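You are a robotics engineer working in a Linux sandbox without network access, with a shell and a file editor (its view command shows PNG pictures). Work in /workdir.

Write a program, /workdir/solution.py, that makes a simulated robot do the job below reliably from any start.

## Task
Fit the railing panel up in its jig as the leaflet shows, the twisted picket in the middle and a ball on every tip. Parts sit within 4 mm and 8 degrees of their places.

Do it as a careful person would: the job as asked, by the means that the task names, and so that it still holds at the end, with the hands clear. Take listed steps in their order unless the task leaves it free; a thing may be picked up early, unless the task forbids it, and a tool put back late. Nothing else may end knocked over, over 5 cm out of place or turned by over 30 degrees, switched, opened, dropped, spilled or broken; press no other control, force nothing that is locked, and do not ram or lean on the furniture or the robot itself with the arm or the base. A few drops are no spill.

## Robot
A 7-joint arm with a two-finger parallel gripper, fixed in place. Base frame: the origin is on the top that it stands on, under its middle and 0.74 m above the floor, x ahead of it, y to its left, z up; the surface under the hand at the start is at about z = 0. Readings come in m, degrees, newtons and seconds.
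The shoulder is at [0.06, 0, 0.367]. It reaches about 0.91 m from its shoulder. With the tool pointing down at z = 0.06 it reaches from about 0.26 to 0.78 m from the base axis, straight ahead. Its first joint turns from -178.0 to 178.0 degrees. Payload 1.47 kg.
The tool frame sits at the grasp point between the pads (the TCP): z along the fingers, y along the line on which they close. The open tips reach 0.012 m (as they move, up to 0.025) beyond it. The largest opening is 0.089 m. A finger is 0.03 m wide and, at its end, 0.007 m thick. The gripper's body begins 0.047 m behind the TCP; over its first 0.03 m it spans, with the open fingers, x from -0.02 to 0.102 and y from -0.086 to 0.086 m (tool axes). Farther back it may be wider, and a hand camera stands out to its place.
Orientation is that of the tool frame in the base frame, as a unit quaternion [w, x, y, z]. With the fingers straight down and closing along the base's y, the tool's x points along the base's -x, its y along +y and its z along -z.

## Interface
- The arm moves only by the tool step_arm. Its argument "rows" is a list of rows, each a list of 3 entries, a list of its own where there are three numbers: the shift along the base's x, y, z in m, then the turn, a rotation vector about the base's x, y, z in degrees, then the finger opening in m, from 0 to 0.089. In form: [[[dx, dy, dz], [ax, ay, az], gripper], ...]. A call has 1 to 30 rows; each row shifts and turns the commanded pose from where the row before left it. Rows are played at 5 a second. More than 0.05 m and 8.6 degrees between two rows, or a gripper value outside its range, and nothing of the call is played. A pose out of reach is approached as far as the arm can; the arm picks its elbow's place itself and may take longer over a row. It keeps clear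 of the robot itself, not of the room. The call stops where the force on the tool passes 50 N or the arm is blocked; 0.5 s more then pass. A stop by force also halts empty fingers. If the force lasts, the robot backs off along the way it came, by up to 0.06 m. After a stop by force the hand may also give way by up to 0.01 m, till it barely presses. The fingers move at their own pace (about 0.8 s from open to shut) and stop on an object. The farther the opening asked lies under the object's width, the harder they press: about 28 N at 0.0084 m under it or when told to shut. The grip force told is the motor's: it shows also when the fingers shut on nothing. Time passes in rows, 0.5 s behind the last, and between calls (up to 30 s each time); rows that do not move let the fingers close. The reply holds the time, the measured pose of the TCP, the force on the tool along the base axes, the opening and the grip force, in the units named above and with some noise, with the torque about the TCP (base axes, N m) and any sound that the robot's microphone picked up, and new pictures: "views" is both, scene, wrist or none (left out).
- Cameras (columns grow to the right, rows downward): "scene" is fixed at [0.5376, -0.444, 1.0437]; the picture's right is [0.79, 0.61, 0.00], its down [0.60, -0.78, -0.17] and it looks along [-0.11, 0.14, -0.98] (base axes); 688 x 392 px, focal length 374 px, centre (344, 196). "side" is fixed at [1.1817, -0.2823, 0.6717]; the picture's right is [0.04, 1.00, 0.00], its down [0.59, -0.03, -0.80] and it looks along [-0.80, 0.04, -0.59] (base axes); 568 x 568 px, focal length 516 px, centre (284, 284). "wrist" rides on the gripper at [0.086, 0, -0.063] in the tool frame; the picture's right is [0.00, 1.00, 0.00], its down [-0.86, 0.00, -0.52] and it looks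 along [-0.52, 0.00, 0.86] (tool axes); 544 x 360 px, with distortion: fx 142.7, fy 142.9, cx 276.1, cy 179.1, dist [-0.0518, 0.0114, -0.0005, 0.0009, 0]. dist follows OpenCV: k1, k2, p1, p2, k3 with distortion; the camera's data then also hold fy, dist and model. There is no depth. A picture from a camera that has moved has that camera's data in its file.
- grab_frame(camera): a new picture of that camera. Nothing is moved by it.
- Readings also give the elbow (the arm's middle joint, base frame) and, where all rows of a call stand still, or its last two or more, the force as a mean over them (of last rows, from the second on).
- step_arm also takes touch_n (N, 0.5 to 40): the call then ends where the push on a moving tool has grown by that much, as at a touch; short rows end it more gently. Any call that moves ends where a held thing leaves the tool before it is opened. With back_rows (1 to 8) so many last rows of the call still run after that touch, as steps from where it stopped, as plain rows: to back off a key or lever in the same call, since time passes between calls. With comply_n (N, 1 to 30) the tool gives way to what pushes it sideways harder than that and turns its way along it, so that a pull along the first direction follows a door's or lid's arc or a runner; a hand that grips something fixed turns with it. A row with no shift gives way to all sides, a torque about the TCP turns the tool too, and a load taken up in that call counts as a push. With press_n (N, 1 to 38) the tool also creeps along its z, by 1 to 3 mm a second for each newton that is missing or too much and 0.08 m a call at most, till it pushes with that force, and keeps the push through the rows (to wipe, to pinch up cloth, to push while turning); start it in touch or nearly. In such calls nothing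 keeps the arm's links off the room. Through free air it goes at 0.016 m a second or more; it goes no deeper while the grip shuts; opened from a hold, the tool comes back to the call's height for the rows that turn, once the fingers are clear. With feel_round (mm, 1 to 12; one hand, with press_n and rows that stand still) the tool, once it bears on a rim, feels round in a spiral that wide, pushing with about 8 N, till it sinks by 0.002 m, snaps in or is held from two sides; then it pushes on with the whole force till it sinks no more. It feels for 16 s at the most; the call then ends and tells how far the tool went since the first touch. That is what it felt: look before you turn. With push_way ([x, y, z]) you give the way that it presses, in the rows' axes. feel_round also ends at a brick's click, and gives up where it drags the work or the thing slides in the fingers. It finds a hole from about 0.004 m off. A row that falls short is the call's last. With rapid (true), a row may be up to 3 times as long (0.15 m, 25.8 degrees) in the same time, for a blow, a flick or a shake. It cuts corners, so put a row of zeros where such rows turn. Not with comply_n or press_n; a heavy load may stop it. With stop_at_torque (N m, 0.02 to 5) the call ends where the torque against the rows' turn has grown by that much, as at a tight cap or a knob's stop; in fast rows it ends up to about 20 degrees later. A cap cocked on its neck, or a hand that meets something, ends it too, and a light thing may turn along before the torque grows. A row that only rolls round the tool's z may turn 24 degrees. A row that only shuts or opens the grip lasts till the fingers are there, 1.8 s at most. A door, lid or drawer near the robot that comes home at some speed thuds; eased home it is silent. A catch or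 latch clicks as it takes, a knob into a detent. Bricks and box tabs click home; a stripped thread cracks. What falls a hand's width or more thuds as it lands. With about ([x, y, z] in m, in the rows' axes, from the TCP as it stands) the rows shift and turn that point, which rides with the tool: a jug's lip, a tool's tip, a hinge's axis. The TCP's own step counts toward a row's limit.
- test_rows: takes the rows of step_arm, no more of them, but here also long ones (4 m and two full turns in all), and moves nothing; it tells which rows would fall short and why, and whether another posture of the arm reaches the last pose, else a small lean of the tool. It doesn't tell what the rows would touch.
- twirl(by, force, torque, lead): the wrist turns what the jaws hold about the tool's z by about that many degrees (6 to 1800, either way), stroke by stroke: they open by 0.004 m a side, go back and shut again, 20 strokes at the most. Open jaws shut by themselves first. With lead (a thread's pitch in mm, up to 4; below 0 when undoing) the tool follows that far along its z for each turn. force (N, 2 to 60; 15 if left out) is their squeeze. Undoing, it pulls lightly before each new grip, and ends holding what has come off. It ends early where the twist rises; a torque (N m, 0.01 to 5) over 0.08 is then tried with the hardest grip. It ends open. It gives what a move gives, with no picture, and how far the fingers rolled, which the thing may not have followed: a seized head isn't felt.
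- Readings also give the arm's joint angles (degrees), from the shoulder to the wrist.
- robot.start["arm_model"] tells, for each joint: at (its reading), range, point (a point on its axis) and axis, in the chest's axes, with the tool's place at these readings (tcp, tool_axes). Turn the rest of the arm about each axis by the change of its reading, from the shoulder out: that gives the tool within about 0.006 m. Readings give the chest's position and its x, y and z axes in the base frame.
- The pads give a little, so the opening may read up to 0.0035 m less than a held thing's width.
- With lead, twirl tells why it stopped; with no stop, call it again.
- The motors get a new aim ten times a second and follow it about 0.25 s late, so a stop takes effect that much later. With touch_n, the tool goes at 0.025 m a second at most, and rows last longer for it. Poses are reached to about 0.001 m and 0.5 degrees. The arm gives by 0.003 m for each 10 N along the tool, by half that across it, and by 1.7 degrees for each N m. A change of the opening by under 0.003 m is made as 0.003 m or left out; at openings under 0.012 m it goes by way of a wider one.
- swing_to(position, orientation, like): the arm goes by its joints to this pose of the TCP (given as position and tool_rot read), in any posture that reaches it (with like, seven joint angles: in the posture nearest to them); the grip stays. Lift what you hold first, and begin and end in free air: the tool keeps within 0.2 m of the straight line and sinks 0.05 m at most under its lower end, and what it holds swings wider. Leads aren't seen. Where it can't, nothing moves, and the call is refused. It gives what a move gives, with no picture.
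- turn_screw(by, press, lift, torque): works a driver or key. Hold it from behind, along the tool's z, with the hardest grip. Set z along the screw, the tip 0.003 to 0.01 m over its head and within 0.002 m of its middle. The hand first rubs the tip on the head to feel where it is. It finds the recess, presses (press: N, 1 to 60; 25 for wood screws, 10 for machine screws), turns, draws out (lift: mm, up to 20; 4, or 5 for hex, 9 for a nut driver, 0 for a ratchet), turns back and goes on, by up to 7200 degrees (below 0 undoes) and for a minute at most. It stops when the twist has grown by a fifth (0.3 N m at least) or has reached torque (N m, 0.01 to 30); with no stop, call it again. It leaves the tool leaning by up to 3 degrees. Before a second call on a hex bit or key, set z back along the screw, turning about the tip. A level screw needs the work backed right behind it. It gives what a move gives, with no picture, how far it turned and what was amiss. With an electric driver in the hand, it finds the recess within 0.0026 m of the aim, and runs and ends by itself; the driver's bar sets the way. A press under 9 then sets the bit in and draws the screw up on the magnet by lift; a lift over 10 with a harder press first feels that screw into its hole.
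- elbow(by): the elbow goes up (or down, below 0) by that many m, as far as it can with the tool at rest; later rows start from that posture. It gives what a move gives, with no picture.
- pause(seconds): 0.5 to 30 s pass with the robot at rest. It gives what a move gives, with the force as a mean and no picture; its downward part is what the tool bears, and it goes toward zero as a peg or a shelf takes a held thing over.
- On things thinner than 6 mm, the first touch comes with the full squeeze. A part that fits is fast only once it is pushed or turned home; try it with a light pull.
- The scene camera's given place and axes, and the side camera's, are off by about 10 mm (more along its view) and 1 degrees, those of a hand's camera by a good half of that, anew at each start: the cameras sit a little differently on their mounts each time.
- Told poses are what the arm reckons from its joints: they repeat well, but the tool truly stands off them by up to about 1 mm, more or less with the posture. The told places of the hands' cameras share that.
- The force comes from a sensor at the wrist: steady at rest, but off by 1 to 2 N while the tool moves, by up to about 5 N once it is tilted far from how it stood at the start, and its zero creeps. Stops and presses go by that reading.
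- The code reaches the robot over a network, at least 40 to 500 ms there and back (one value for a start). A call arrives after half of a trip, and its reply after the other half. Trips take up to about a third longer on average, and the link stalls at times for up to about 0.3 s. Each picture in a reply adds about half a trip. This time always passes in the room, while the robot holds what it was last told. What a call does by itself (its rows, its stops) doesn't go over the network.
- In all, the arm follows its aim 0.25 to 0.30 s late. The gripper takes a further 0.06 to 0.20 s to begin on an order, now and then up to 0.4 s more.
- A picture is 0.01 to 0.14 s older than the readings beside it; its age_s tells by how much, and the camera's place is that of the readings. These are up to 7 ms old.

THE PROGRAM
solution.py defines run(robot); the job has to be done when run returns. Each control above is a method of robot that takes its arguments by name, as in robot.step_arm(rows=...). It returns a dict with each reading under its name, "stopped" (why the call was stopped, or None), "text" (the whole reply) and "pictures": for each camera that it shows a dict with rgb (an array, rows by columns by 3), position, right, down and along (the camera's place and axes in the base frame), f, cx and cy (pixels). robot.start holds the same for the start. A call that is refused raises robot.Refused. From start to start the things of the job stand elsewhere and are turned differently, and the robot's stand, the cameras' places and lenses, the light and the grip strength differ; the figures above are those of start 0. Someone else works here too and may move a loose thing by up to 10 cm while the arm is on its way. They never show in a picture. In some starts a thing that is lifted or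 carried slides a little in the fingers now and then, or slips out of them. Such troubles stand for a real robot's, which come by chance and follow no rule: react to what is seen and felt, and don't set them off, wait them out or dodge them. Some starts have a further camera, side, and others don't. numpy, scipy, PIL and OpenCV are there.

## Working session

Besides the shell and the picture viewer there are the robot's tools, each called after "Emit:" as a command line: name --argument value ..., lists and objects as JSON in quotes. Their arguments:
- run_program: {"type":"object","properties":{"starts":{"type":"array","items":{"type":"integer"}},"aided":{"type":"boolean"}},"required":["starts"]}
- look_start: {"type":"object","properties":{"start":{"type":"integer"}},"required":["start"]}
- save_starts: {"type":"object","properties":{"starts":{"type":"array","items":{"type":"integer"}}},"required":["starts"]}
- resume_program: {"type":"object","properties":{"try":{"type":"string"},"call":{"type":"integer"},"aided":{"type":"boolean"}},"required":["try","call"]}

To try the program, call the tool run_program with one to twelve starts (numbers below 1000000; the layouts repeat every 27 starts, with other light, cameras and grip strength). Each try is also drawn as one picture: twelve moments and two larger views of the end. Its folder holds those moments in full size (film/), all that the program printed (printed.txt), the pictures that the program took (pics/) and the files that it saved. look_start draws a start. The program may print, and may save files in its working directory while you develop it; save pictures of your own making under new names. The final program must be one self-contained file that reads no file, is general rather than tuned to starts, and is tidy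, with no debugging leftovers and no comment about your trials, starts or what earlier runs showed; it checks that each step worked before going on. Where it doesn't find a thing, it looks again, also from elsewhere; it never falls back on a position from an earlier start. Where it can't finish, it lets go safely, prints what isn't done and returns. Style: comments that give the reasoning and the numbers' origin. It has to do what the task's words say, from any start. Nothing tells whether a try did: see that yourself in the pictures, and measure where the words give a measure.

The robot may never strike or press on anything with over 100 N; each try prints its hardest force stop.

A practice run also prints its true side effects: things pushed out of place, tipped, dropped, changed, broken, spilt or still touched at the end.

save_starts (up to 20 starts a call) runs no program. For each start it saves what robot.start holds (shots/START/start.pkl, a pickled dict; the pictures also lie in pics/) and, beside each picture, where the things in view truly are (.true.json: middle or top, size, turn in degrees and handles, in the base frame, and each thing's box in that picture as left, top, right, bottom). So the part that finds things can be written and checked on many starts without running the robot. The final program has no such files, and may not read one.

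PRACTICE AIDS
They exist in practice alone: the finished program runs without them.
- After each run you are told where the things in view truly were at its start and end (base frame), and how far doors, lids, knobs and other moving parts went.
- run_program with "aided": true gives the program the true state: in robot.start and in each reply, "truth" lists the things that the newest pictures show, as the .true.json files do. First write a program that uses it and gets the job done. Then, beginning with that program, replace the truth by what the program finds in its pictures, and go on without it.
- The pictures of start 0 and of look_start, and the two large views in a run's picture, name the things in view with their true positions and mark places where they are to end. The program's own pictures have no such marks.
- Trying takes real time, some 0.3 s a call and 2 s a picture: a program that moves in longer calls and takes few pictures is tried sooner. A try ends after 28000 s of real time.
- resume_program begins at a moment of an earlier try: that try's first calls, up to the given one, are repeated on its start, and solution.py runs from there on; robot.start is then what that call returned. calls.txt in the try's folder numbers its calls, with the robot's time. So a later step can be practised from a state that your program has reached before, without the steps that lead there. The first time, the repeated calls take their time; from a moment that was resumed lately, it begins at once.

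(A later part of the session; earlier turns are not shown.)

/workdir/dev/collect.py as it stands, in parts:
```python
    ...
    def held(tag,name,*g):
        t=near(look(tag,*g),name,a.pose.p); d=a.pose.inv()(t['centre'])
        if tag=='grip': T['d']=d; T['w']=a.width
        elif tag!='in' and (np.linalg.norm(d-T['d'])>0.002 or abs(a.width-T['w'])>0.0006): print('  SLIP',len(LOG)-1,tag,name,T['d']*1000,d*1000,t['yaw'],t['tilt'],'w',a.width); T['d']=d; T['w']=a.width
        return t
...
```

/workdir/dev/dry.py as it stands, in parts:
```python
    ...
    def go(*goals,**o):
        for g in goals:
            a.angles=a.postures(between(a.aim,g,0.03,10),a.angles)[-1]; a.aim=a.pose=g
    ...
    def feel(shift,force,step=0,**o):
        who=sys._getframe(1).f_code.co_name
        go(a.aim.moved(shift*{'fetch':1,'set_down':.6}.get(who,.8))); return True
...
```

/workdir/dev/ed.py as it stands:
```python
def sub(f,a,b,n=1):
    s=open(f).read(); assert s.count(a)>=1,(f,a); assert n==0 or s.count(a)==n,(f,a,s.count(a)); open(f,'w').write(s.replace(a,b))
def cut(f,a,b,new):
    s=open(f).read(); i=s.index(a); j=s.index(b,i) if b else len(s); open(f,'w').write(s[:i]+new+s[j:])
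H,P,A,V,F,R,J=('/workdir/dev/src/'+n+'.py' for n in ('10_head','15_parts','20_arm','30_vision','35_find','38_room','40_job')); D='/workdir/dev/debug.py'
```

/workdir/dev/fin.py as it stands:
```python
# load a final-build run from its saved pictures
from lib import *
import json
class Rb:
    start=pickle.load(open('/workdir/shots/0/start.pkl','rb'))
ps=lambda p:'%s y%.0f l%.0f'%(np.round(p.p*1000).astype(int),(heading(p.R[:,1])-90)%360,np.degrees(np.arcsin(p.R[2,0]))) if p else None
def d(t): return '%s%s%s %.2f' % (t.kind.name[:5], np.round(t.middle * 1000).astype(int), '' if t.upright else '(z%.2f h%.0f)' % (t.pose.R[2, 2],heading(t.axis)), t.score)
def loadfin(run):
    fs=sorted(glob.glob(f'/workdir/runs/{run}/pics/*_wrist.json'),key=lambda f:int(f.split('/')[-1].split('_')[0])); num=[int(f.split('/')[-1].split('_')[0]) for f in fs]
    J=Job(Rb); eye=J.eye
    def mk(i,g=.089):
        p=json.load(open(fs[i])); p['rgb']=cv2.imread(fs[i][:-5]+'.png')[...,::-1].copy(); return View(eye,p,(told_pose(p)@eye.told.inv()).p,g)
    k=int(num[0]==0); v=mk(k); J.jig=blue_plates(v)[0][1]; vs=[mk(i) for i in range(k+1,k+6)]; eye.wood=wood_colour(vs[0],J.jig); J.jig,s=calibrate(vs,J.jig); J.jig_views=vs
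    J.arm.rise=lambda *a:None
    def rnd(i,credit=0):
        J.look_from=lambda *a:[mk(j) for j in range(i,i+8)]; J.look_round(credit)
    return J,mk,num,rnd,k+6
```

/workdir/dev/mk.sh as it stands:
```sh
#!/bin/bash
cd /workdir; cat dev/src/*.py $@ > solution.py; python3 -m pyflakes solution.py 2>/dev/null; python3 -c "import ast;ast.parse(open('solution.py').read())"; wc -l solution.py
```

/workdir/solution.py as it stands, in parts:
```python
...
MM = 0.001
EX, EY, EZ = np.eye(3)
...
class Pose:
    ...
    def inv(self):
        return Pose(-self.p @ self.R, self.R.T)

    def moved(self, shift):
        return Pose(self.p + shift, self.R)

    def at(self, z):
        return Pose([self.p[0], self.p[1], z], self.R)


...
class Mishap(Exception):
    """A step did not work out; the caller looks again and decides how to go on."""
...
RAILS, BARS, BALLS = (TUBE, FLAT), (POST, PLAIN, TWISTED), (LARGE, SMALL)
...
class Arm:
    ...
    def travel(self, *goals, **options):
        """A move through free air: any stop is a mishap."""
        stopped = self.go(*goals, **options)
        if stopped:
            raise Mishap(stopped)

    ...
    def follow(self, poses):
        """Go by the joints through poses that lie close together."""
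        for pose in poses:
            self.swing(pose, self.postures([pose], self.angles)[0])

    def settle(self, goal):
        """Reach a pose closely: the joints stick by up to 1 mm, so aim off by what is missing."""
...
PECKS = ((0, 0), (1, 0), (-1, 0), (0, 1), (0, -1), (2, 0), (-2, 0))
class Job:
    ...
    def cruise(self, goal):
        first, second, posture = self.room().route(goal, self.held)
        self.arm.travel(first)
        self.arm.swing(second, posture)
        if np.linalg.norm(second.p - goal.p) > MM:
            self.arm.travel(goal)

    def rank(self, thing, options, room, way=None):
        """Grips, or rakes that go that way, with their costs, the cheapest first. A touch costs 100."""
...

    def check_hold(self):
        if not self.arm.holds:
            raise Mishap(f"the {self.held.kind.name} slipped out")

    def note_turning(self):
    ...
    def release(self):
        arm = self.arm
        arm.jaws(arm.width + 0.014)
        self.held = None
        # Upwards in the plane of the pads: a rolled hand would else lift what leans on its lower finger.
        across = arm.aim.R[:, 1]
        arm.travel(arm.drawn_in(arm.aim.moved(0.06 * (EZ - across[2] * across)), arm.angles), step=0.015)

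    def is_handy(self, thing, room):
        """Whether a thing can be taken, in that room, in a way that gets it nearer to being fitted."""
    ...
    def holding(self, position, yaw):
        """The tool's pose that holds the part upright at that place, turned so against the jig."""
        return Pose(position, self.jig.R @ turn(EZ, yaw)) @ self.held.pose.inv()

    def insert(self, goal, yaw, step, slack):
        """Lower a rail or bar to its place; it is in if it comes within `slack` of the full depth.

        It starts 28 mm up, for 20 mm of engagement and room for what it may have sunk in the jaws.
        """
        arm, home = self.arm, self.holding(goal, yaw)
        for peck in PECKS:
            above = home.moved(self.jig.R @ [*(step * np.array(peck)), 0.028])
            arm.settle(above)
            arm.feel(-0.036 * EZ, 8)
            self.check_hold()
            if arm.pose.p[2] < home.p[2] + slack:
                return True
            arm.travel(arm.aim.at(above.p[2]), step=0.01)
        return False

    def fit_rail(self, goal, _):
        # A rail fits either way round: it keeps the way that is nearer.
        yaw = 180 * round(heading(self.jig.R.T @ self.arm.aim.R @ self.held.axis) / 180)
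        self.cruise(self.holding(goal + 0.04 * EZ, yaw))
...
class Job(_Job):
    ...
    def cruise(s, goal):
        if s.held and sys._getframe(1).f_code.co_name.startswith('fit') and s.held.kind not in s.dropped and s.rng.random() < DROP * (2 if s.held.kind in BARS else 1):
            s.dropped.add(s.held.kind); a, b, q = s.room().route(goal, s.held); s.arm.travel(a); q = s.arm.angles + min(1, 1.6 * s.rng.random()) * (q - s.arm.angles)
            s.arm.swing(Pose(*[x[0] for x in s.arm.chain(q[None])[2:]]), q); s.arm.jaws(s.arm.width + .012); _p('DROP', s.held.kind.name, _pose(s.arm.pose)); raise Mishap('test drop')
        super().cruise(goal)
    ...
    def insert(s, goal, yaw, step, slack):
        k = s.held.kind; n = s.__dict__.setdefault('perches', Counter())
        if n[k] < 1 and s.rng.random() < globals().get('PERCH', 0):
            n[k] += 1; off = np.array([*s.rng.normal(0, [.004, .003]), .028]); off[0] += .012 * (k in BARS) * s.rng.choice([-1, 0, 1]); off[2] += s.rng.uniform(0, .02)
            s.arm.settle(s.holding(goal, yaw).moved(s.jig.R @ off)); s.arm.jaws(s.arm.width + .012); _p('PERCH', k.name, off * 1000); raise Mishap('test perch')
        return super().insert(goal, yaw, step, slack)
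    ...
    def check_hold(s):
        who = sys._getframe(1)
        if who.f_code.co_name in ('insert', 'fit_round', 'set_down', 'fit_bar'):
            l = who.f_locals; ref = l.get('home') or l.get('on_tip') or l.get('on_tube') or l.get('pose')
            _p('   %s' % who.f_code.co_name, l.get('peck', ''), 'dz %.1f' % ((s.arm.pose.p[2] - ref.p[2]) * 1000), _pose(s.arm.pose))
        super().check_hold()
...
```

```bash
cd /workdir && cat dev/src/38_room.py; cat dev/hook265.py; cat dev/res2.py
```

```text
# --------------------------------------------------------------------------------------------
# Keeping clear
# --------------------------------------------------------------------------------------------

# Spheres along the forearm: how far back from the wrist, and how far it bows out to the right there.
FOREARM = ((0, -0.01), (0, 0.02), (0.05, 0), (0.05, 0.04), (0.1, 0.02), (0.1, 0.065), (0.15, 0.065), (0.2, 0.05),
           (0.25, 0.02), (0.3, 0))
RAKE = 0.07  # how far a hemmed-in thing is drawn out: the hand's half width


@lru_cache(maxsize=None)
def hand_spheres(opening):
    """The hand as spheres in the tool's frame: x, y, z, radius, and the room to leave round each.

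    The sizes are the data sheet's; the fingers' linkage draws in as they shut.
    """
    inner, tip = opening / 2, tip_reach(opening)
    spheres = []
    for side in (-1, 1):
        spheres += [(x, side * (inner + r), tip - back, r, 0.004) for x in (-0.01, 0, 0.01)
                    for back, r in ((0.005, 0.004), (0.015, 0.005), (0.027, 0.006))]
        spheres += [(0, side * (inner + 0.008), tip - 0.045, 0.014, 0.008),
                    (0, side * (0.7 * inner + 0.035), -0.066, 0.02, 0.01)]
    spheres += [(x, y, -0.063, 0.017, 0.01) for x in (0.03, 0.06, 0.086) for y in (-0.015, 0.015)]
    spheres += [(0.06, 0, -0.11, 0.03, 0.01)] + [(0, 0, z, 0.043, 0.015) for z in (-0.11, -0.15, -0.19, -0.23, -0.27)]
    return np.array(spheres)


class Room:
    """The free space over the table."""

    LEVELS = np.arange(0.005, 0.275, 0.005)

    def __init__(self, arm, survey, heights):
        self.arm, self.survey = arm, survey
        # For each level, how far it is across the table to something that rises so high.
        self.across = np.array([distance_to(heights > level - 0.003).astype(np.float16) for level in self.LEVELS])

    def clearance(self, points):
        over = np.maximum(points[..., 2, None] - self.LEVELS, 0)
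        return np.hypot(np.moveaxis(self.survey.under(self.across, points), 0, -1), over).min(-1)

    def ease(self, postures, opening, held=None, landing=False):
        """For each posture of the arm: 1 or more with room to spare, 0 at a touch, -9 for a landing out of reach."""
        joints, axes, tcp, tool = self.arm.chain(postures)
        spheres = np.array([hand_spheres(width) for width in np.broadcast_to(opening, len(tcp)).round(3)])
        if held:
            spheres = np.hstack([spheres, [[(*point, 0.002, 0.01) for point in held.points[::3]]] * len(tcp)])
        forearm = np.stack([joints[:, 4] - back * axes[:, 4] - bow * axes[:, 5] for back, bow in FOREARM], 1)
        centres = np.hstack([tcp[:, None] + spheres[..., :3] @ tool.transpose(0, 2, 1), forearm])
        radii, margins = np.vstack([spheres[0, :, 3:], [(0.044, 0.02)] * len(FOREARM)]).T
        # Only the finger tips may come down to the table, and only to take or leave something.
        above = np.where((radii < 0.01) & landing, np.inf, centres[..., 2])
        leeway = self.arm.leeway(postures)
        return np.min([
            ((np.minimum(self.clearance(centres), above) - radii) / margins).min(1),
            np.where(landing & (leeway <= 0), -9, leeway / 7),
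            # A wall stands 0.5 m to the jig's left, and a pole 0.2 m behind the shoulder.
            (0.43 - self.survey.jig.inv()(centres)[..., 1].max(1)) / 0.03,
            (np.sum((joints[:, 3] - joints[:, 1]) * np.cross(axes[:, 1], EZ), 1) + 0.14) / 0.04], 0)

    def ease_along(self, paths, opening):
        """The least ease on each of some short paths of the tool, which have equally many poses."""
        postures, ease = None, np.inf
        for poses in zip(*paths):
            postures = self.arm.postures(poses, postures)
            ease = np.minimum(ease, self.ease(postures, opening, landing=True))
        return ease

    def route(self, goal, held):
        """Up, across and down, no higher than needed, since a part that slips falls that far.

        Returns the two upper corners and the posture at the second.
        """
        arm, routes, last = self.arm, [], self.arm.postures([goal])[0]
        for z in np.arange(max(arm.aim.p[2], goal.p[2]), max(arm.aim.p[2], 0.38) + 0.001, 0.02):
            first, second = arm.drawn_in(arm.aim.at(z), arm.angles), arm.drawn_in(goal.at(z), last)
            up = arm.postures(between(arm.aim, first, 0.01, 6), arm.angles)
            down = arm.postures(between(second, goal, 0.01, 6), last)
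            rising, crossing, sinking = (self.ease(leg, arm.opening, held)
                                         for leg in (up, np.linspace(up[-1], down[0], 60), down))
            # The two ends are given: a tight one excuses its own leg, but the fast swing needs half its margins.
            need = np.clip(min(rising[0], sinking[-1]), 0.5, 1)
            spare = min(rising.min() - min(rising[0], need), crossing.min() - need,
                        sinking.min() - min(sinking[-1], need))
            routes.append((spare, first, second, down[0]))
            if routes[-1][0] > -0.05:
                break
        return max(routes, key=lambda route: route[0])[1:]

    def ways_to_rake(self, thing):
        """Directions in which a thing can be drawn towards open table within reach, the most promising first."""
        line = thing.line(15)

        def merit(way):
            end = (line + RAKE * way) * [1, 1, 0]
            blocked = np.mean(self.clearance(np.array([line + k * RAKE * way for k in (0.3, 0.65, 1)])) < 0.001)
            too_far = max(np.linalg.norm(end.mean(0)) - 0.78, 0)
            return np.minimum(self.clearance(end), 0.08).mean() - 0.3 * blocked - 2 * too_far

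        ways = [turn(EZ, heading(thing.axis) + angle) @ EX
                for angle in range(0, 360, 30 if thing.kind in FITTINGS else 90)]
        return sorted((way for way in ways if merit(way) > merit(0 * way) + 0.005), key=merit, reverse=True)[:4]


def top_grip(thing, R, gap=0.0015):
    """The tool's pose to take a thing with those tool axes, the finger tips that far over its underside.

    A leaning hand takes it towards the low edge of the pads, which are 30 mm wide.
    """
    points = thing.points
    underside = points[np.linalg.norm((points - thing.middle)[:, :2], axis=1) < 0.03, 2].min()
    pose = Pose(thing.middle + 0.009 * R[2, 0] * R[:, 0], R)
    if thing.kind in FITTINGS and abs(thing.axis @ R[:, 1]) > 0.2:  # askew, or end to end
        across = (points - thing.middle) @ R[:, 1]
        pose = pose.moved((across.min() + across.max()) / 2 * R[:, 1])
    lowest = pose([[x, 0, tip_reach(thing.kind.width)] for x in (-0.015, 0.015)])[:, 2].min()
    return pose.moved(R[:, 2] * max(underside + gap - lowest, 0) / R[2, 2])


def grips(thing):
    """Ways to take a thing from above, as (cost, tool pose). Cheap: no lean, camera facing the base."""
    leans, on_end = (0, 8, 16, 22, 28, 35, 42), thing.on_end
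    if thing.kind in BARS and on_end:
        # By the upper 50 mm, the camera facing along the jig, clear of the rack's other bars.
        # The twisted picket is taken above its twist, on whose ridges the pads would not square it.
        spot = thing.pose([0, 0, 0.074 if thing.kind is TWISTED else 0.066])
        return [(lean, Pose(spot, hand(heading(thing.pose.R[:, 0]), lean))) for lean in leans]
    shifts = [0] if thing.kind in FITTINGS else [0, -0.03, 0.03]
    # What is thick enough can be taken with one finger over the jig.
    gaps = [0.0015] if thing.kind in (FLAT, PLAIN, TWISTED) else [0.0015, JIG_TOP + 0.0025]
    if thing.on_edge:  # It will be tipped over, one finger under it.
        gaps = [0.015]
    offsets = [0]
    if thing.kind in FITTINGS:  # One that has fallen may be taken end to end, and a sphere askew.
        offsets = range(0, 180, 15) if on_end else [0, 90] if thing.kind is SHOE else [0, 90, -15, 15, -30, 30]
    options = []
    for offset, side, lean, shift, gap in product(offsets, (0, 180), leans + (-20,), shifts, gaps):
        yaw = offset + side + heading(thing.middle if on_end else thing.axis)
        facing = abs(wrap(yaw - heading(thing.middle) - 180))
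        cost = abs(lean) + 0.1 * facing + 1000 * (abs(shift) + gap - gaps[0]) + 0.3 * abs(offset) * (not on_end)
        if facing < 160 or not on_end:
            options.append((cost, top_grip(thing, hand(yaw, lean), gap).moved(shift * thing.axis)))
    return options


def edge_grips(thing):
    """Ways to take a shoe or ball that has rolled against something: from any side, 6 mm inside the pads' edge."""
    options = []
    for offset, lean, side in product(range(0, 360, 15), (0, 10, 20), (-1, 1)):  # It leans the way it is shifted.
        yaw, askew = heading(thing.axis) + offset, abs(wrap(offset, 90)) * (not thing.on_end)
        pose = top_grip(thing, hand(yaw, -side * lean)).moved(0.009 * side * hand(yaw)[:, 0])
        options.append((30 + lean + 0.5 * askew, pose))
    return options


def rakes(thing, way):
    """Where to set the shut fingers down to draw a thing that way: behind it, or else on top of it."""
    points, options = thing.points - thing.middle, []
    behind = np.max(points @ -way) + 0.004
    if thing.kind in FITTINGS:  # It is pushed low down, so that it slides and does not topple.
        places = [(0, behind, 0.012 - thing.middle[2]), (0, 0, points[:, 2].max())]
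    else:
        top = np.max(points @ np.cross(thing.axis, unit(np.cross(EZ, thing.axis))))
        places = product((0, -0.04, 0.04, -0.07, 0.07), [0, behind] if abs(way @ thing.axis) < 0.5 else [0], [top])
    for (shift, back, height), yaw, lean in product(places, range(0, 360, 90), (0, -20, 20, 35, 50)):
        R = hand(heading(way) + yaw, lean)
        # The corner of the tips that is lowest, or else foremost.
        corner = min((R @ [x, y, tip_reach(0)] for x in (-0.015, 0.015) for y in (-0.007, 0.007)),
                     key=lambda corner: corner @ (EZ - 0.01 * way))
        spot = thing.middle + shift * thing.axis + height * EZ - back * way
        options.append((0.5 * abs(lean) + 400 * abs(shift) + 25 * (not back), Pose(spot - corner, R)))
    return options


def slanted_grips(thing):
    """Ways to take a fallen thing so that it can be turned on end.

    The quarter turn is split as 55 and -35 degrees of lean: more of either meets the table.
    """
    axis = thing.pose.R[:, 2]
    if axis[2] < -0.8:  # a shoe on its head
        return [(0.1 * abs(offset), top_grip(thing, hand(heading(thing.middle) + 180 + offset, 50)))
                for offset in range(-120, 121, 30)]
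    if thing.kind in BARS:  # either end may become the top
        return [(0, top_grip(thing, hand(heading(end * axis), 55)).moved(0.068 * end * axis)) for end in (-1, 1)]
    return [(0, top_grip(thing, hand(heading(axis), 55)))]


def way_out(thing, pose):
    """The tool's path as it lifts a thing that it took at that pose.

    A bar that is taken by one end would swing in the pads: it is reared with its foot on the table.
    """
    if thing.kind not in BARS or pose.R[2, 2] < -0.65:
        return [pose, pose.moved(0.04 * retreat(thing, pose))]
    up = thing.axis * np.sign(thing.axis @ (pose.p - thing.middle))
    foot = thing.middle - 0.09 * up
    turns = [turn(unit(np.cross(up, EZ)), angle) for angle in np.linspace(0, np.degrees(np.arccos(up[2])), 10)]
    path = [Pose(pose.p, R @ pose.R).at((foot + R @ (pose.p - foot))[2]) for R in turns]
    return path + [path[-1].moved(0.04 * EZ)]


def grip_width(thing, R):
    """How wide a thing is between the jaws of a tool with those axes."""
    if thing.kind in RAILS or thing.kind in FITTINGS and abs(thing.axis @ R[:, 1]) > 0.2:
        return np.ptp(thing.points @ R[:, 1])
    return thing.kind.width


def open_width(thing, R):
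    """Room to spare on each side: 6 mm beside what lies at length, often close to something, else 8 mm or more."""
    return grip_width(thing, R) + (0.016 if thing.kind in FITTINGS else 0.02 if thing.on_end else 0.012)


def retreat(thing, pose):
    """The way back from a grip: along the fingers, but straight up from the rack."""
    return EZ if thing.kind in BARS and thing.upright else -pose.R[:, 2]


def squared(held):
    """A thing in the tool's frame once the jaws have centred it and squared it to the pads."""
    kind, R = held.kind, held.pose.R
    # Friction holds a rail that is rolled by over 13 degrees as it is, and so a fitting taken end to end.
    if abs(R[1, 2]) < (0.22 if kind in RAILS else 0.8):
        z = unit(R[:, 2] * [1, 0, 1])
        R = np.column_stack([np.cross(EY, z), EY, z])
    pose = Pose(held.middle - R @ kind.solids[0].middle, R)
    across = Thing(kind, pose).points[:, 1]
    return Thing(kind, pose.moved(-(across.min() + across.max()) / 2 * EY))


def turned_on_edge(held):
    """A rail in the tool's frame once it has rolled on until its faces lie against the pads."""
    x, z = unit(held.axis * [1, 0, 1]), np.copysign(1, held.pose.R[1, 2]) * EY
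    sunk = 0.01 * abs(held.pose.R[2, 2])  # Its low edge swings down: the arm feels it 8 mm lower after 50 degrees.
    return Thing(held.kind, Pose(held.middle * [1, 0, 1] + sunk * EZ, np.column_stack([x, np.cross(z, x), z])))


def upright_lean(held):
    """The lean of the hand that brings the held thing upright."""
    x, _, z = hand(0) @ held.pose.R[:, 2]
    return -np.degrees(np.arctan2(x, z))


def can_stand(held):
    """The hand can lean from -39 to 47 degrees; a shoe is squat, and drops on its foot from 40 degrees off."""
    return abs(held.pose.R[1, 2]) < 0.2 and (-55 if held.kind is SHOE else -39) < upright_lean(held) < 47


def can_fit(held):
    """A fitting is turned on its tip, which a hand that leans far cannot do between its neighbours."""
    return can_stand(held) and (held.kind not in FITTINGS or -8 < upright_lean(held) < 25)


def setting_axes(held):
    """Tool axes at yaw 0 for setting the held thing down: on end if the hand can lean that far."""
    if held.kind in RAILS:  # On its narrow side the tube tips over from 34 degrees on.
        x, _, z = hand(0) @ held.axis
        return turn(EX, 44 if abs(held.pose.R[1, 2]) > 0.8 else 0) @ hand(0, np.degrees(np.arctan(z / x)))
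    if abs(held.pose.R[1, 2]) > 0.8:
        return hand(0)
    lean = upright_lean(held)
    if not can_stand(held):
        lean -= np.sign(lean) * (80 if held.kind is LARGE else 90)
    # A shoe is so low that the camera would meet the table at more than -15 degrees.
    return hand(0, max(lean, -15) if held.kind is SHOE else lean)


def tumbled(thing):
    """A thing as it comes to rest once it is let go: a rail falls flat, and a shoe on its foot or its side."""
    kind, spot, axis = thing.kind, thing.middle * [1, 1, 0], thing.axis
    if kind in RAILS:  # It pivots on its lowest edge.
        (_, half_width, half_height), (_, rise, level) = kind.solids[0].half, thing.pose.R[2]
        uphill = np.sign(rise) * unit(thing.pose.R[:, 1] * [1, 1, 0])
        shift = half_width * (1 - abs(level)) + half_height * abs(rise)
        return resting(kind, spot + shift * uphill, turn(EZ, heading(axis)))
    if kind is not SHOE:
        return thing
    if axis[2] > 0.7:  # It pivots on the edge of its flange.
        return resting(kind, spot - 0.015 * axis * [1, 1, 0], np.eye(3))
    return resting(kind, spot, lying(kind, heading(-axis)))


def run(robot):
    R = RESUME
    robot.start.update({k: v for k, v in R['start'].items() if k not in robot.start})
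    s = Job(_Robot(robot)) if False else _Job(_Robot(robot))
    s.jig = Pose(*R['jig']); s.eye.mount = Pose(*R['mount']); s.eye.wood = np.array(R['wood'], np.float32); s.arm.first_pose = Pose(*R['first'])
    a = s.arm; a.opening = 0.0; goal = s.in_panel(FLAT, 0).pose.p
    s.held = Thing(FLAT, a.pose.inv() @ Pose(goal + 0.04 * EZ, s.jig.R))
    def show(tag):
        r = a.reply
        _p(tag, _pose(a.pose), 'w%.1f' % (a.width * 1000), np.array(r['wrist_force']), np.array(r['wrist_torque']) * 100, r['stopped'])
        a.go(rest=1, views='both')
        _p('     ', [(t['name'][:9], np.round(np.array(t['centre']) * 1000).astype(int).tolist(), t['tilt']) for t in _things(a.reply) if any(k in t['name'] for k in ('flat', 'post', 'plain', 'twisted'))])
    show('start')
    g0 = s.held.pose; _p(s.measure(), (s.held.pose.p - g0.p) * 1000, rotvec(s.held.pose.R @ g0.R.T), s.jig.p * 1000, heading(s.jig.R[:, 0]))
    home = s.holding(goal, 0)
    for peck in PECKS[:4]:
        above = home.moved(s.jig.R @ [*(1.5 * MM * np.array(peck)), 0.028])
        a.settle(above); show('above')
        a.feel(-0.036 * EZ, 8); show('felt %.1f' % ((a.pose.p[2] - home.p[2]) * 1000))
        a.travel(a.aim.at(above.p[2]), step=0.01); show('lifted')
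# res2.py RUN START NFITTED [extra]: resume build for a run of a final build
from fin import *
import os
run,start,n=sys.argv[1],sys.argv[2],int(sys.argv[3])
st=Rb.start=pickle.load(open(f'/workdir/shots/{start}/start.pkl','rb'))
J,mk,num,rnd,k=loadfin(run); rnd(k); a=J.arm
def plain(x):
    if isinstance(x,dict): return {k:plain(v) for k,v in x.items()}
    if isinstance(x,(list,tuple)): return [plain(v) for v in x]
    return x.tolist() if hasattr(x,'tolist') else x
c=dict(jig=(J.jig.p,J.jig.R),mount=(J.eye.mount.p,J.eye.mount.R),wood=J.eye.wood,first=(a.first_pose.p,a.first_pose.R),start={k:st[k] for k in('arm_model','chest position')},fitted=[(k.name,h) for k,h in STEPS[:n]])
open('/tmp/res_opt.py','w').write('RESUME = %r\n%s\n'%(plain(c),'\n'.join(sys.argv[4:])))
os.system('/workdir/dev/mk.sh /tmp/res_opt.py dev/debug.py')
```

```bash
cd /workdir/dev && cp -r src src_067 && cat > /tmp/e1.py <<'EOF'
import sys; sys.path.insert(0,'/workdir/dev')
from ed import *
sub(J,'''        if np.linalg.norm(second.p - goal.p) > MM:
            self.arm.travel(goal)
''','''        if np.linalg.norm(second.p - goal.p) > MM:
            # What is held may hang lower than it is thought to, so it feels its way down.
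            self.arm.travel(goal, **({"step": 5 * MM, "touch_n": 10} if self.held else {}))
''')
sub(J,'''    def check_hold(self):
        if not self.arm.holds:
            raise Mishap(f"the {self.held.kind.name} slipped out")
''','''    def check_hold(self, least=0.0):
        """The part is lost once the jaws have shut, or have closed to under that width on something else."""
        if not self.arm.holds or self.arm.width < least:
            lost, self.held = self.held, None
            raise Mishap(f"the {lost.kind.name} slipped out")
''')
sub(J,'''        arm, home = self.arm, self.holding(goal, yaw)
        for peck in PECKS:
            above = home.moved(self.jig.R @ [*(step * np.array(peck)), 0.028])
            arm.settle(above)
            arm.feel(-0.036 * EZ, 8)
            self.check_hold()
            if arm.pose.p[2] < home.p[2] + slack:
                return True
            arm.travel(arm.aim.at(above.p[2]), step=0.01)
        return False
''','''        arm, home = self.arm, self.holding(goal, yaw)
        # Jaws that lose the flat rail may shut on the tip under it, which is half as wide.
        least = arm.width - 0.006 if self.held.kind in RAILS else 0
        for peck in PECKS:
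            above = home.moved(self.jig.R @ [*(step * np.array(peck)), 0.028])
            arm.settle(above)
            arm.feel(-0.036 * EZ, 8)
            self.check_hold(least)
            if arm.pose.p[2] < home.p[2] + slack:
                return True
            arm.travel(arm.aim.at(above.p[2]), step=0.01)
            self.check_hold(least)
        return False
''')
sub(J,'''        arm = self.arm
        if self.held and arm.holds:
            arm.go(arm.aim.moved(0.03 * EZ), step=0.01)
            path = [pose @ self.held.pose.inv() for pose in self.way_back]
            self.cruise(path[0])
            arm.follow(path[1:-1])
            arm.go(path[-1], step=0.004, pace=4, touch_n=6)
''','''        arm, way_back, self.way_back = self.arm, self.way_back, []
        if self.held and arm.holds and way_back:
            arm.go(arm.aim.moved(0.03 * EZ), step=0.01)
            path = [pose @ self.held.pose.inv() for pose in way_back]
            self.cruise(path[0])
            arm.follow(path[1:-1])
            arm.go(path[-1], step=0.004, pace=4, touch_n=6)
        elif self.held and arm.holds:  # The way back has proved barred: it is lowered on to what is under it.
            arm.feel(-arm.aim.p[2] * EZ, 6, step=4 * MM)
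''')
EOF
python3 /tmp/e1.py && cd /workdir && dev/mk.sh && awk 'length>120{print FILENAME": "FNR}' solution.py; ls runs | tail -8; cat runs/067_start263/calls.txt | tail -3; sed -n 270,300p runs/067_start265/calls.txt | cut -c1-220; cat dev/dry.py | head -40
```

```text
2046 solution.py
064_start259
066_start255
067_start260
067_start261
067_start263
067_start264
067_start265
069_start265
438 898.1 s step_arm
439 899.8 s step_arm
440 901.0 s step_arm
270 682.6 s swing_to
271 684.6 s step_arm
272 686.4 s step_arm
273 688.8 s step_arm
274 691.0 s step_arm
275 694.6 s step_arm
276 697.3 s step_arm
277 699.3 s step_arm
278 701.6 s step_arm
279 704.6 s swing_to
280 706.9 s step_arm
281 708.8 s step_arm
282 712.3 s step_arm
283 713.8 s step_arm
284 715.5 s step_arm
285 717.3 s step_arm
286 719.0 s step_arm
287 720.7 s step_arm
288 723.9 s step_arm
289 725.5 s step_arm
290 727.4 s step_arm
291 729.2 s step_arm
292 731.0 s step_arm
293 732.8 s step_arm
294 736.3 s step_arm
295 737.9 s step_arm
296 739.6 s step_arm
297 741.4 s step_arm
298 744.8 s step_arm
299 746.3 s step_arm
300 748.0 s step_arm
from fin import *
def dry(J,log=True):
    a=J.arm
    def go(*goals,**o):
        for g in goals:
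            a.angles=a.postures(between(a.aim,g,0.03,10),a.angles)[-1]; a.aim=a.pose=g
    def swing(goal,posture=None,stride=45):
        a.angles=a.postures([goal])[0] if posture is None else posture; a.aim=a.pose=goal
    def feel(shift,force,step=0,**o):
        who=sys._getframe(1).f_code.co_name
        go(a.aim.moved(shift*{'fetch':1,'set_down':.6}.get(who,.8))); return True
    a.go,a.swing,a.feel=go,swing,feel
    def jaws(o,**k): a.opening=a.width=float(np.clip(o,0,.089))
    a.jaws=jaws
    J.view=lambda:None; J.track=lambda v,t,p,whole=True:(t,p); J.measure=lambda:True; J.check_hold=lambda:None; J.note_turning=lambda:False
    def identify(thing,known):
        grip=a.pose.inv()@thing.pose
        if thing.kind in BARS and grip.R[2,2]>0: grip=grip@Pose(R=turn(EY,180))
        h=squared(Thing(thing.kind,grip)); a.width=grip_width(h,np.eye(3)); return h
    J.identify=identify
    def fit_round(goal,_):
        tip=Pose(goal).at(TIP).p; J.cruise(J.holding(tip+0.065*EZ,30)); go(J.holding(tip-(.03 if J.held.kind is SHOE else .012)*EZ,90)); return True
    J.fit_round=fit_round
    def inspect(step,fallen=False):
        a.opening=.06; J.cruise(J.over_jig(PITCH*step[1],*PLACE_LOOKS[0]))
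    J.inspect=inspect; J.look_round=lambda credit=0:None
    a.aim=a.pose=J.over_jig(*RACK_LOOKS[-1]); a.angles=a.postures([a.aim])[0]
def old_route(self,goal,held):
    arm, routes, last = self.arm, [], self.arm.postures([goal])[0]
    for z in np.arange(max(arm.aim.p[2], goal.p[2]), max(arm.aim.p[2], 0.38) + 0.001, 0.02):
        first, second = arm.drawn_in(arm.aim.at(z), arm.angles), arm.drawn_in(goal.at(z), last)
        up = arm.postures(between(arm.aim, first, 0.01, 6), arm.angles)
        down = arm.postures(between(second, goal, 0.01, 6), last)
        ease = self.ease(np.vstack([up, np.linspace(up[-1], down[0], 60), down]), arm.opening, held)
        routes.append((ease.min() - min(ease[0], ease[-1], 1), first, second, down[0],ease[0],ease[-1],ease[len(up):len(up)+60].min()))
        if routes[-1][0] > -0.05: break
    return max(routes, key=lambda route: route[0])
_route=Room.route; N=Counter()
def route(self,goal,held):
    o=old_route(self,goal,held); n=_route(self,goal,held); N['all']+=1
```

```bash
cd /workdir/dev && cat > /tmp/e2.py <<'EOF'
import sys; sys.path.insert(0,'/workdir/dev')
from ed import *
sub(J,'''**({"step": 5 * MM, "touch_n": 10} if self.held else {})''','''**({"touch_n": 10} if self.held else {})''')
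sub(J,'''            arm.travel(arm.aim.at(above.p[2]), step=0.01)
            self.check_hold(least)
''','''            arm.go(arm.aim.at(above.p[2]), step=0.01)
            self.check_hold(least)
''')
EOF
python3 /tmp/e2.py && cd /workdir && dev/mk.sh && awk 'length>120{print FILENAME": "FNR}' solution.py; cp solution.py dev/final_070.py
```

```text
2046 solution.py
```

Emit:
run_program --starts '[265,266,267,268]'

```text
start 265: the program ran to its end; ended at 1857 s after 776 calls; force stops 0; side effects: none; picture: runs/070_start265/film.png
truly, at the start (base frame, m): punched tube rail middle [0.419, -0.347, 0.01], turned -5.0 degrees; punched flat rail middle [0.51, -0.445, 0.015], turned 1.0 degrees; end post middle [0.17, -0.374, 0.098], turned 0.0 degrees; end post middle [0.17, -0.324, 0.098], turned 0.0 degrees; plain picket middle [0.17, -0.274, 0.094], turned 0.0 degrees; twisted picket middle [0.17, -0.224, 0.094], turned 0.0 degrees; plain picket middle [0.17, -0.174, 0.094], turned 0.0 degrees; cast picket shoe middle [0.638, -0.386, 0.012], turned 38.0 degrees; cast picket shoe middle [0.759, -0.359, 0.012], turned 2.0 degrees; large ball finial middle [0.651, -0.308, 0.026], turned -26.0 degrees; small ball finial middle [0.562, -0.165, 0.02], turned -20.0 degrees; small ball finial middle [0.695, -0.224, 0.02], turned 4.0 degrees; small ball finial middle [0.606, -0.156, 0.02], turned 1.0 degrees; large ball finial middle [0.782, -0.269, 0.026], turned -17.0 degrees; leaflet middle [0.482, 0.003, 0.133], turned 3.0 degrees
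truly, at the end (base frame, m): punched tube rail middle [0.43, -0.264, 0.018], turned 0.0 degrees; punched flat rail middle [0.43, -0.264, 0.172], turned 0.0 degrees; end post middle [0.3, -0.264, 0.098], turned 2.0 degrees; end post middle [0.56, -0.264, 0.098], turned 3.0 degrees; plain picket middle [0.495, -0.264, 0.098], turned 3.0 degrees; twisted picket middle [0.43, -0.264, 0.098], turned 2.0 degrees; plain picket middle [0.365, -0.264, 0.098], turned 2.0 degrees; cast picket shoe middle [0.365, -0.264, 0.04], turned 2.0 degrees; cast picket shoe middle [0.494, -0.264, 0.04], turned -88.0 degrees; large ball finial middle [0.3, -0.264, 0.202], turned -88.0 degrees; small ball finial middle [0.365, -0.264, 0.196], turned -89.0 degrees; small ball finial middle [0.495, -0.265, 0.196], turned -88.0 degrees; small ball finial middle [0.43, -0.265, 0.196], turned -88.0 degrees; large ball finial middle [0.559, -0.265, 0.202], turned -87.0 degrees; leaflet middle [0.482, 0.003, 0.133], turned 3.0 degrees
Trying again: stopped in row 4: the held thing left the tool; the commanded pose is now the measured one
Trying again: the small ball is not where it was
Trying again: the held thing left the tool; the commanded pose is now the measured one
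Trying again: the jaws closed to 12 mm, which is no small ball
Trying again: the held thing left the tool; the commanded pose is now the measured one
Trying again: the held thing left the tool; the commanded pose is now the measured one
The panel is fitted up.

start 266: the program ran to its end; ended at 858 s after 469 calls; force stops 0; side effects: none; picture: runs/070_start266/film.png
truly, at the start (base frame, m): punched tube rail middle [0.466, -0.34, 0.01], turned 2.0 degrees; punched flat rail middle [0.518, -0.423, 0.016], turned 2.0 degrees; end post middle [0.17, -0.374, 0.098], turned 0.0 degrees; end post middle [0.17, -0.324, 0.098], turned 0.0 degrees; plain picket middle [0.17, -0.274, 0.094], turned 0.0 degrees; twisted picket middle [0.17, -0.224, 0.094], turned 0.0 degrees; plain picket middle [0.17, -0.174, 0.094], turned 0.0 degrees; cast picket shoe middle [0.655, -0.365, 0.012], turned -1.0 degrees; cast picket shoe middle [0.771, -0.364, 0.012], turned 12.0 degrees; large ball finial middle [0.671, -0.311, 0.026], turned -15.0 degrees; small ball finial middle [0.636, -0.201, 0.02], turned -28.0 degrees; small ball finial middle [0.723, -0.224, 0.02], turned 25.0 degrees; small ball finial middle [0.829, -0.211, 0.012], turned 61.0 degrees; large ball finial middle [0.78, -0.294, 0.026], turned -22.0 degrees
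truly, at the end (base frame, m): punched tube rail middle [0.43, -0.264, 0.018], turned 0.0 degrees; punched flat rail middle [0.43, -0.264, 0.172], turned 0.0 degrees; end post middle [0.3, -0.264, 0.098], turned 3.0 degrees; end post middle [0.56, -0.264, 0.098], turned 3.0 degrees; plain picket middle [0.495, -0.264, 0.098], turned 2.0 degrees; twisted picket middle [0.43, -0.264, 0.098], turned 2.0 degrees; plain picket middle [0.365, -0.264, 0.098], turned 2.0 degrees; cast picket shoe middle [0.365, -0.264, 0.04], turned 2.0 degrees; cast picket shoe middle [0.495, -0.264, 0.04], turned -89.0 degrees; large ball finial middle [0.56, -0.265, 0.202], turned -88.0 degrees; small ball finial middle [0.43, -0.264, 0.196], turned -88.0 degrees; small ball finial middle [0.495, -0.265, 0.196], turned -88.0 degrees; small ball finial middle [0.365, -0.264, 0.196], turned 2.0 degrees; large ball finial middle [0.3, -0.264, 0.202], turned -87.0 degrees
The panel is fitted up.

start 267: the program ran to its end; ended at 1170 s after 587 calls; force stops 0; side effects: none; picture: runs/070_start267/film.png
truly, at the start (base frame, m): punched tube rail middle [0.344, 0.428, 0.01], turned 91.0 degrees; punched flat rail middle [0.453, 0.395, 0.016], turned 95.0 degrees; end post middle [0.374, 0.17, 0.098], turned 90.0 degrees; end post middle [0.324, 0.17, 0.098], turned 90.0 degrees; plain picket middle [0.274, 0.17, 0.094], turned 90.0 degrees; twisted picket middle [0.224, 0.17, 0.094], turned 90.0 degrees; plain picket middle [0.174, 0.17, 0.094], turned 90.0 degrees; cast picket shoe middle [0.428, 0.673, 0.012], turned 66.0 degrees; cast picket shoe middle [0.277, 0.742, 0.012], turned 63.0 degrees; large ball finial middle [0.416, 0.585, 0.026], turned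 102.0 degrees; small ball finial middle [0.186, 0.557, 0.02], turned 118.0 degrees; small ball finial middle [0.188, 0.604, 0.02], turned 110.0 degrees; small ball finial middle [0.182, 0.714, 0.02], turned 91.0 degrees; large ball finial middle [0.32, 0.675, 0.026], turned 59.0 degrees; leaflet middle [-0.054, 0.506, 0.133], turned 86.0 degrees
truly, at the end (base frame, m): punched tube rail middle [0.264, 0.43, 0.018], turned 90.0 degrees; punched flat rail middle [0.264, 0.43, 0.172], turned 90.0 degrees; end post middle [0.264, 0.3, 0.098], turned 93.0 degrees; end post middle [0.264, 0.56, 0.098], turned -177.0 degrees; plain picket middle [0.264, 0.495, 0.098], turned 92.0 degrees; twisted picket middle [0.264, 0.43, 0.098], turned 92.0 degrees; plain picket middle [0.264, 0.365, 0.098], turned 93.0 degrees; cast picket shoe middle [0.264, 0.365, 0.04], turned 2.0 degrees; cast picket shoe middle [0.264, 0.495, 0.04], turned 1.0 degrees; large ball finial middle [0.265, 0.56, 0.202], turned 1.0 degrees; small ball finial middle [0.265, 0.365, 0.196], turned 3.0 degrees; small ball finial middle [0.265, 0.43, 0.196], turned 2.0 degrees; small ball finial middle [0.264, 0.496, 0.196], turned 2.0 degrees; large ball finial middle [0.264, 0.3, 0.202], turned 2.0 degrees; leaflet middle [-0.054, 0.506, 0.133], turned 86.0 degrees
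Trying again: stopped in row 1: the held thing left the tool; the commanded pose is now the measured one
Trying again: the held thing left the tool; the commanded pose is now the measured one
Trying again: stopped in row 4: the held thing left the tool; the commanded pose is now the measured one
Trying again: stopped in row 4: the held thing left the tool; the commanded pose is now the measured one
The panel is fitted up.

start 268: the program ran to its end; ended at 838 s after 435 calls; force stops 0; side effects: none; picture: runs/070_start268/film.png
truly, at the start (base frame, m): punched tube rail middle [0.465, -0.367, 0.01], turned 4.0 degrees; punched flat rail middle [0.547, -0.444, 0.015], turned 9.0 degrees; end post middle [0.17, -0.374, 0.098], turned 0.0 degrees; end post middle [0.17, -0.324, 0.098], turned 0.0 degrees; plain picket middle [0.17, -0.274, 0.094], turned 0.0 degrees; twisted picket middle [0.17, -0.224, 0.094], turned 0.0 degrees; plain picket middle [0.17, -0.174, 0.094], turned 0.0 degrees; cast picket shoe middle [0.658, -0.371, 0.012], turned -4.0 degrees; cast picket shoe middle [0.731, -0.374, 0.012], turned 3.0 degrees; large ball finial middle [0.673, -0.302, 0.026], turned -11.0 degrees; small ball finial middle [0.638, -0.148, 0.02], turned -7.0 degrees; small ball finial middle [0.768, -0.215, 0.02], turned -12.0 degrees; small ball finial middle [0.676, -0.212, 0.02], turned -24.0 degrees; large ball finial middle [0.741, -0.323, 0.026], turned 4.0 degrees
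truly, at the end (base frame, m): punched tube rail middle [0.43, -0.264, 0.018], turned 0.0 degrees; punched flat rail middle [0.43, -0.264, 0.172], turned 0.0 degrees; end post middle [0.3, -0.264, 0.098], turned 3.0 degrees; end post middle [0.56, -0.265, 0.098], turned 2.0 degrees; plain picket middle [0.495, -0.264, 0.098], turned 2.0 degrees; twisted picket middle [0.43, -0.264, 0.098], turned 3.0 degrees; plain picket middle [0.365, -0.264, 0.098], turned 3.0 degrees; cast picket shoe middle [0.365, -0.264, 0.04], turned -88.0 degrees; cast picket shoe middle [0.495, -0.265, 0.04], turned -86.0 degrees; large ball finial middle [0.56, -0.265, 0.202], turned -88.0 degrees; small ball finial middle [0.365, -0.264, 0.196], turned -87.0 degrees; small ball finial middle [0.495, -0.264, 0.196], turned -88.0 degrees; small ball finial middle [0.43, -0.265, 0.196], turned -88.0 degrees; large ball finial middle [0.3, -0.265, 0.202], turned -87.0 degrees; leaflet middle [0.488, 0.096, 0.133], turned -17.0 degrees
The panel is fitted up.
```

View /workdir/runs/070_start265/film.png

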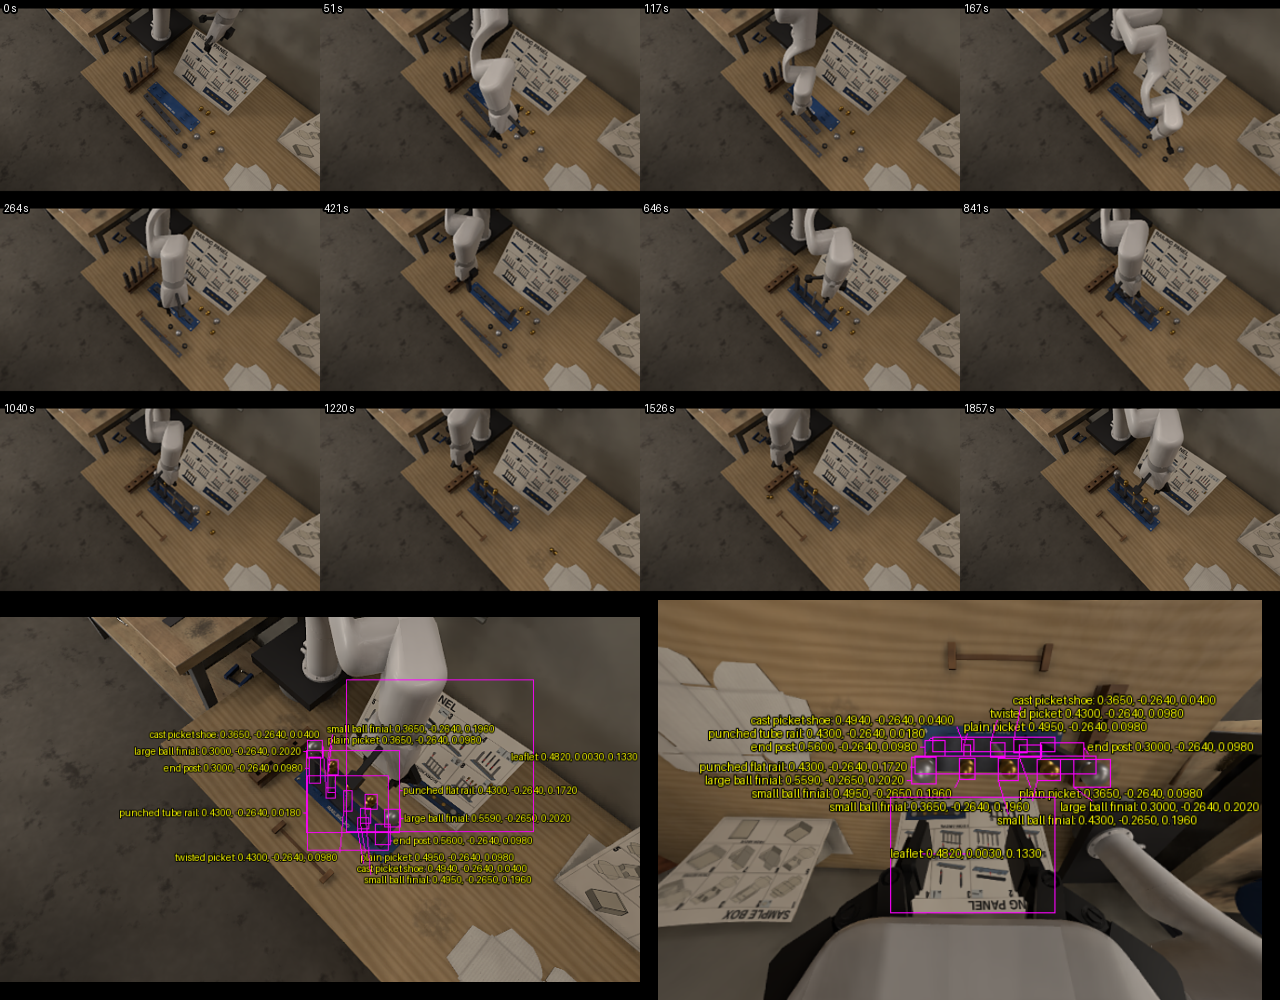

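```bash
cd /workdir; cmp solution.py dev/final_070.py && echo same
```

```text
same
```

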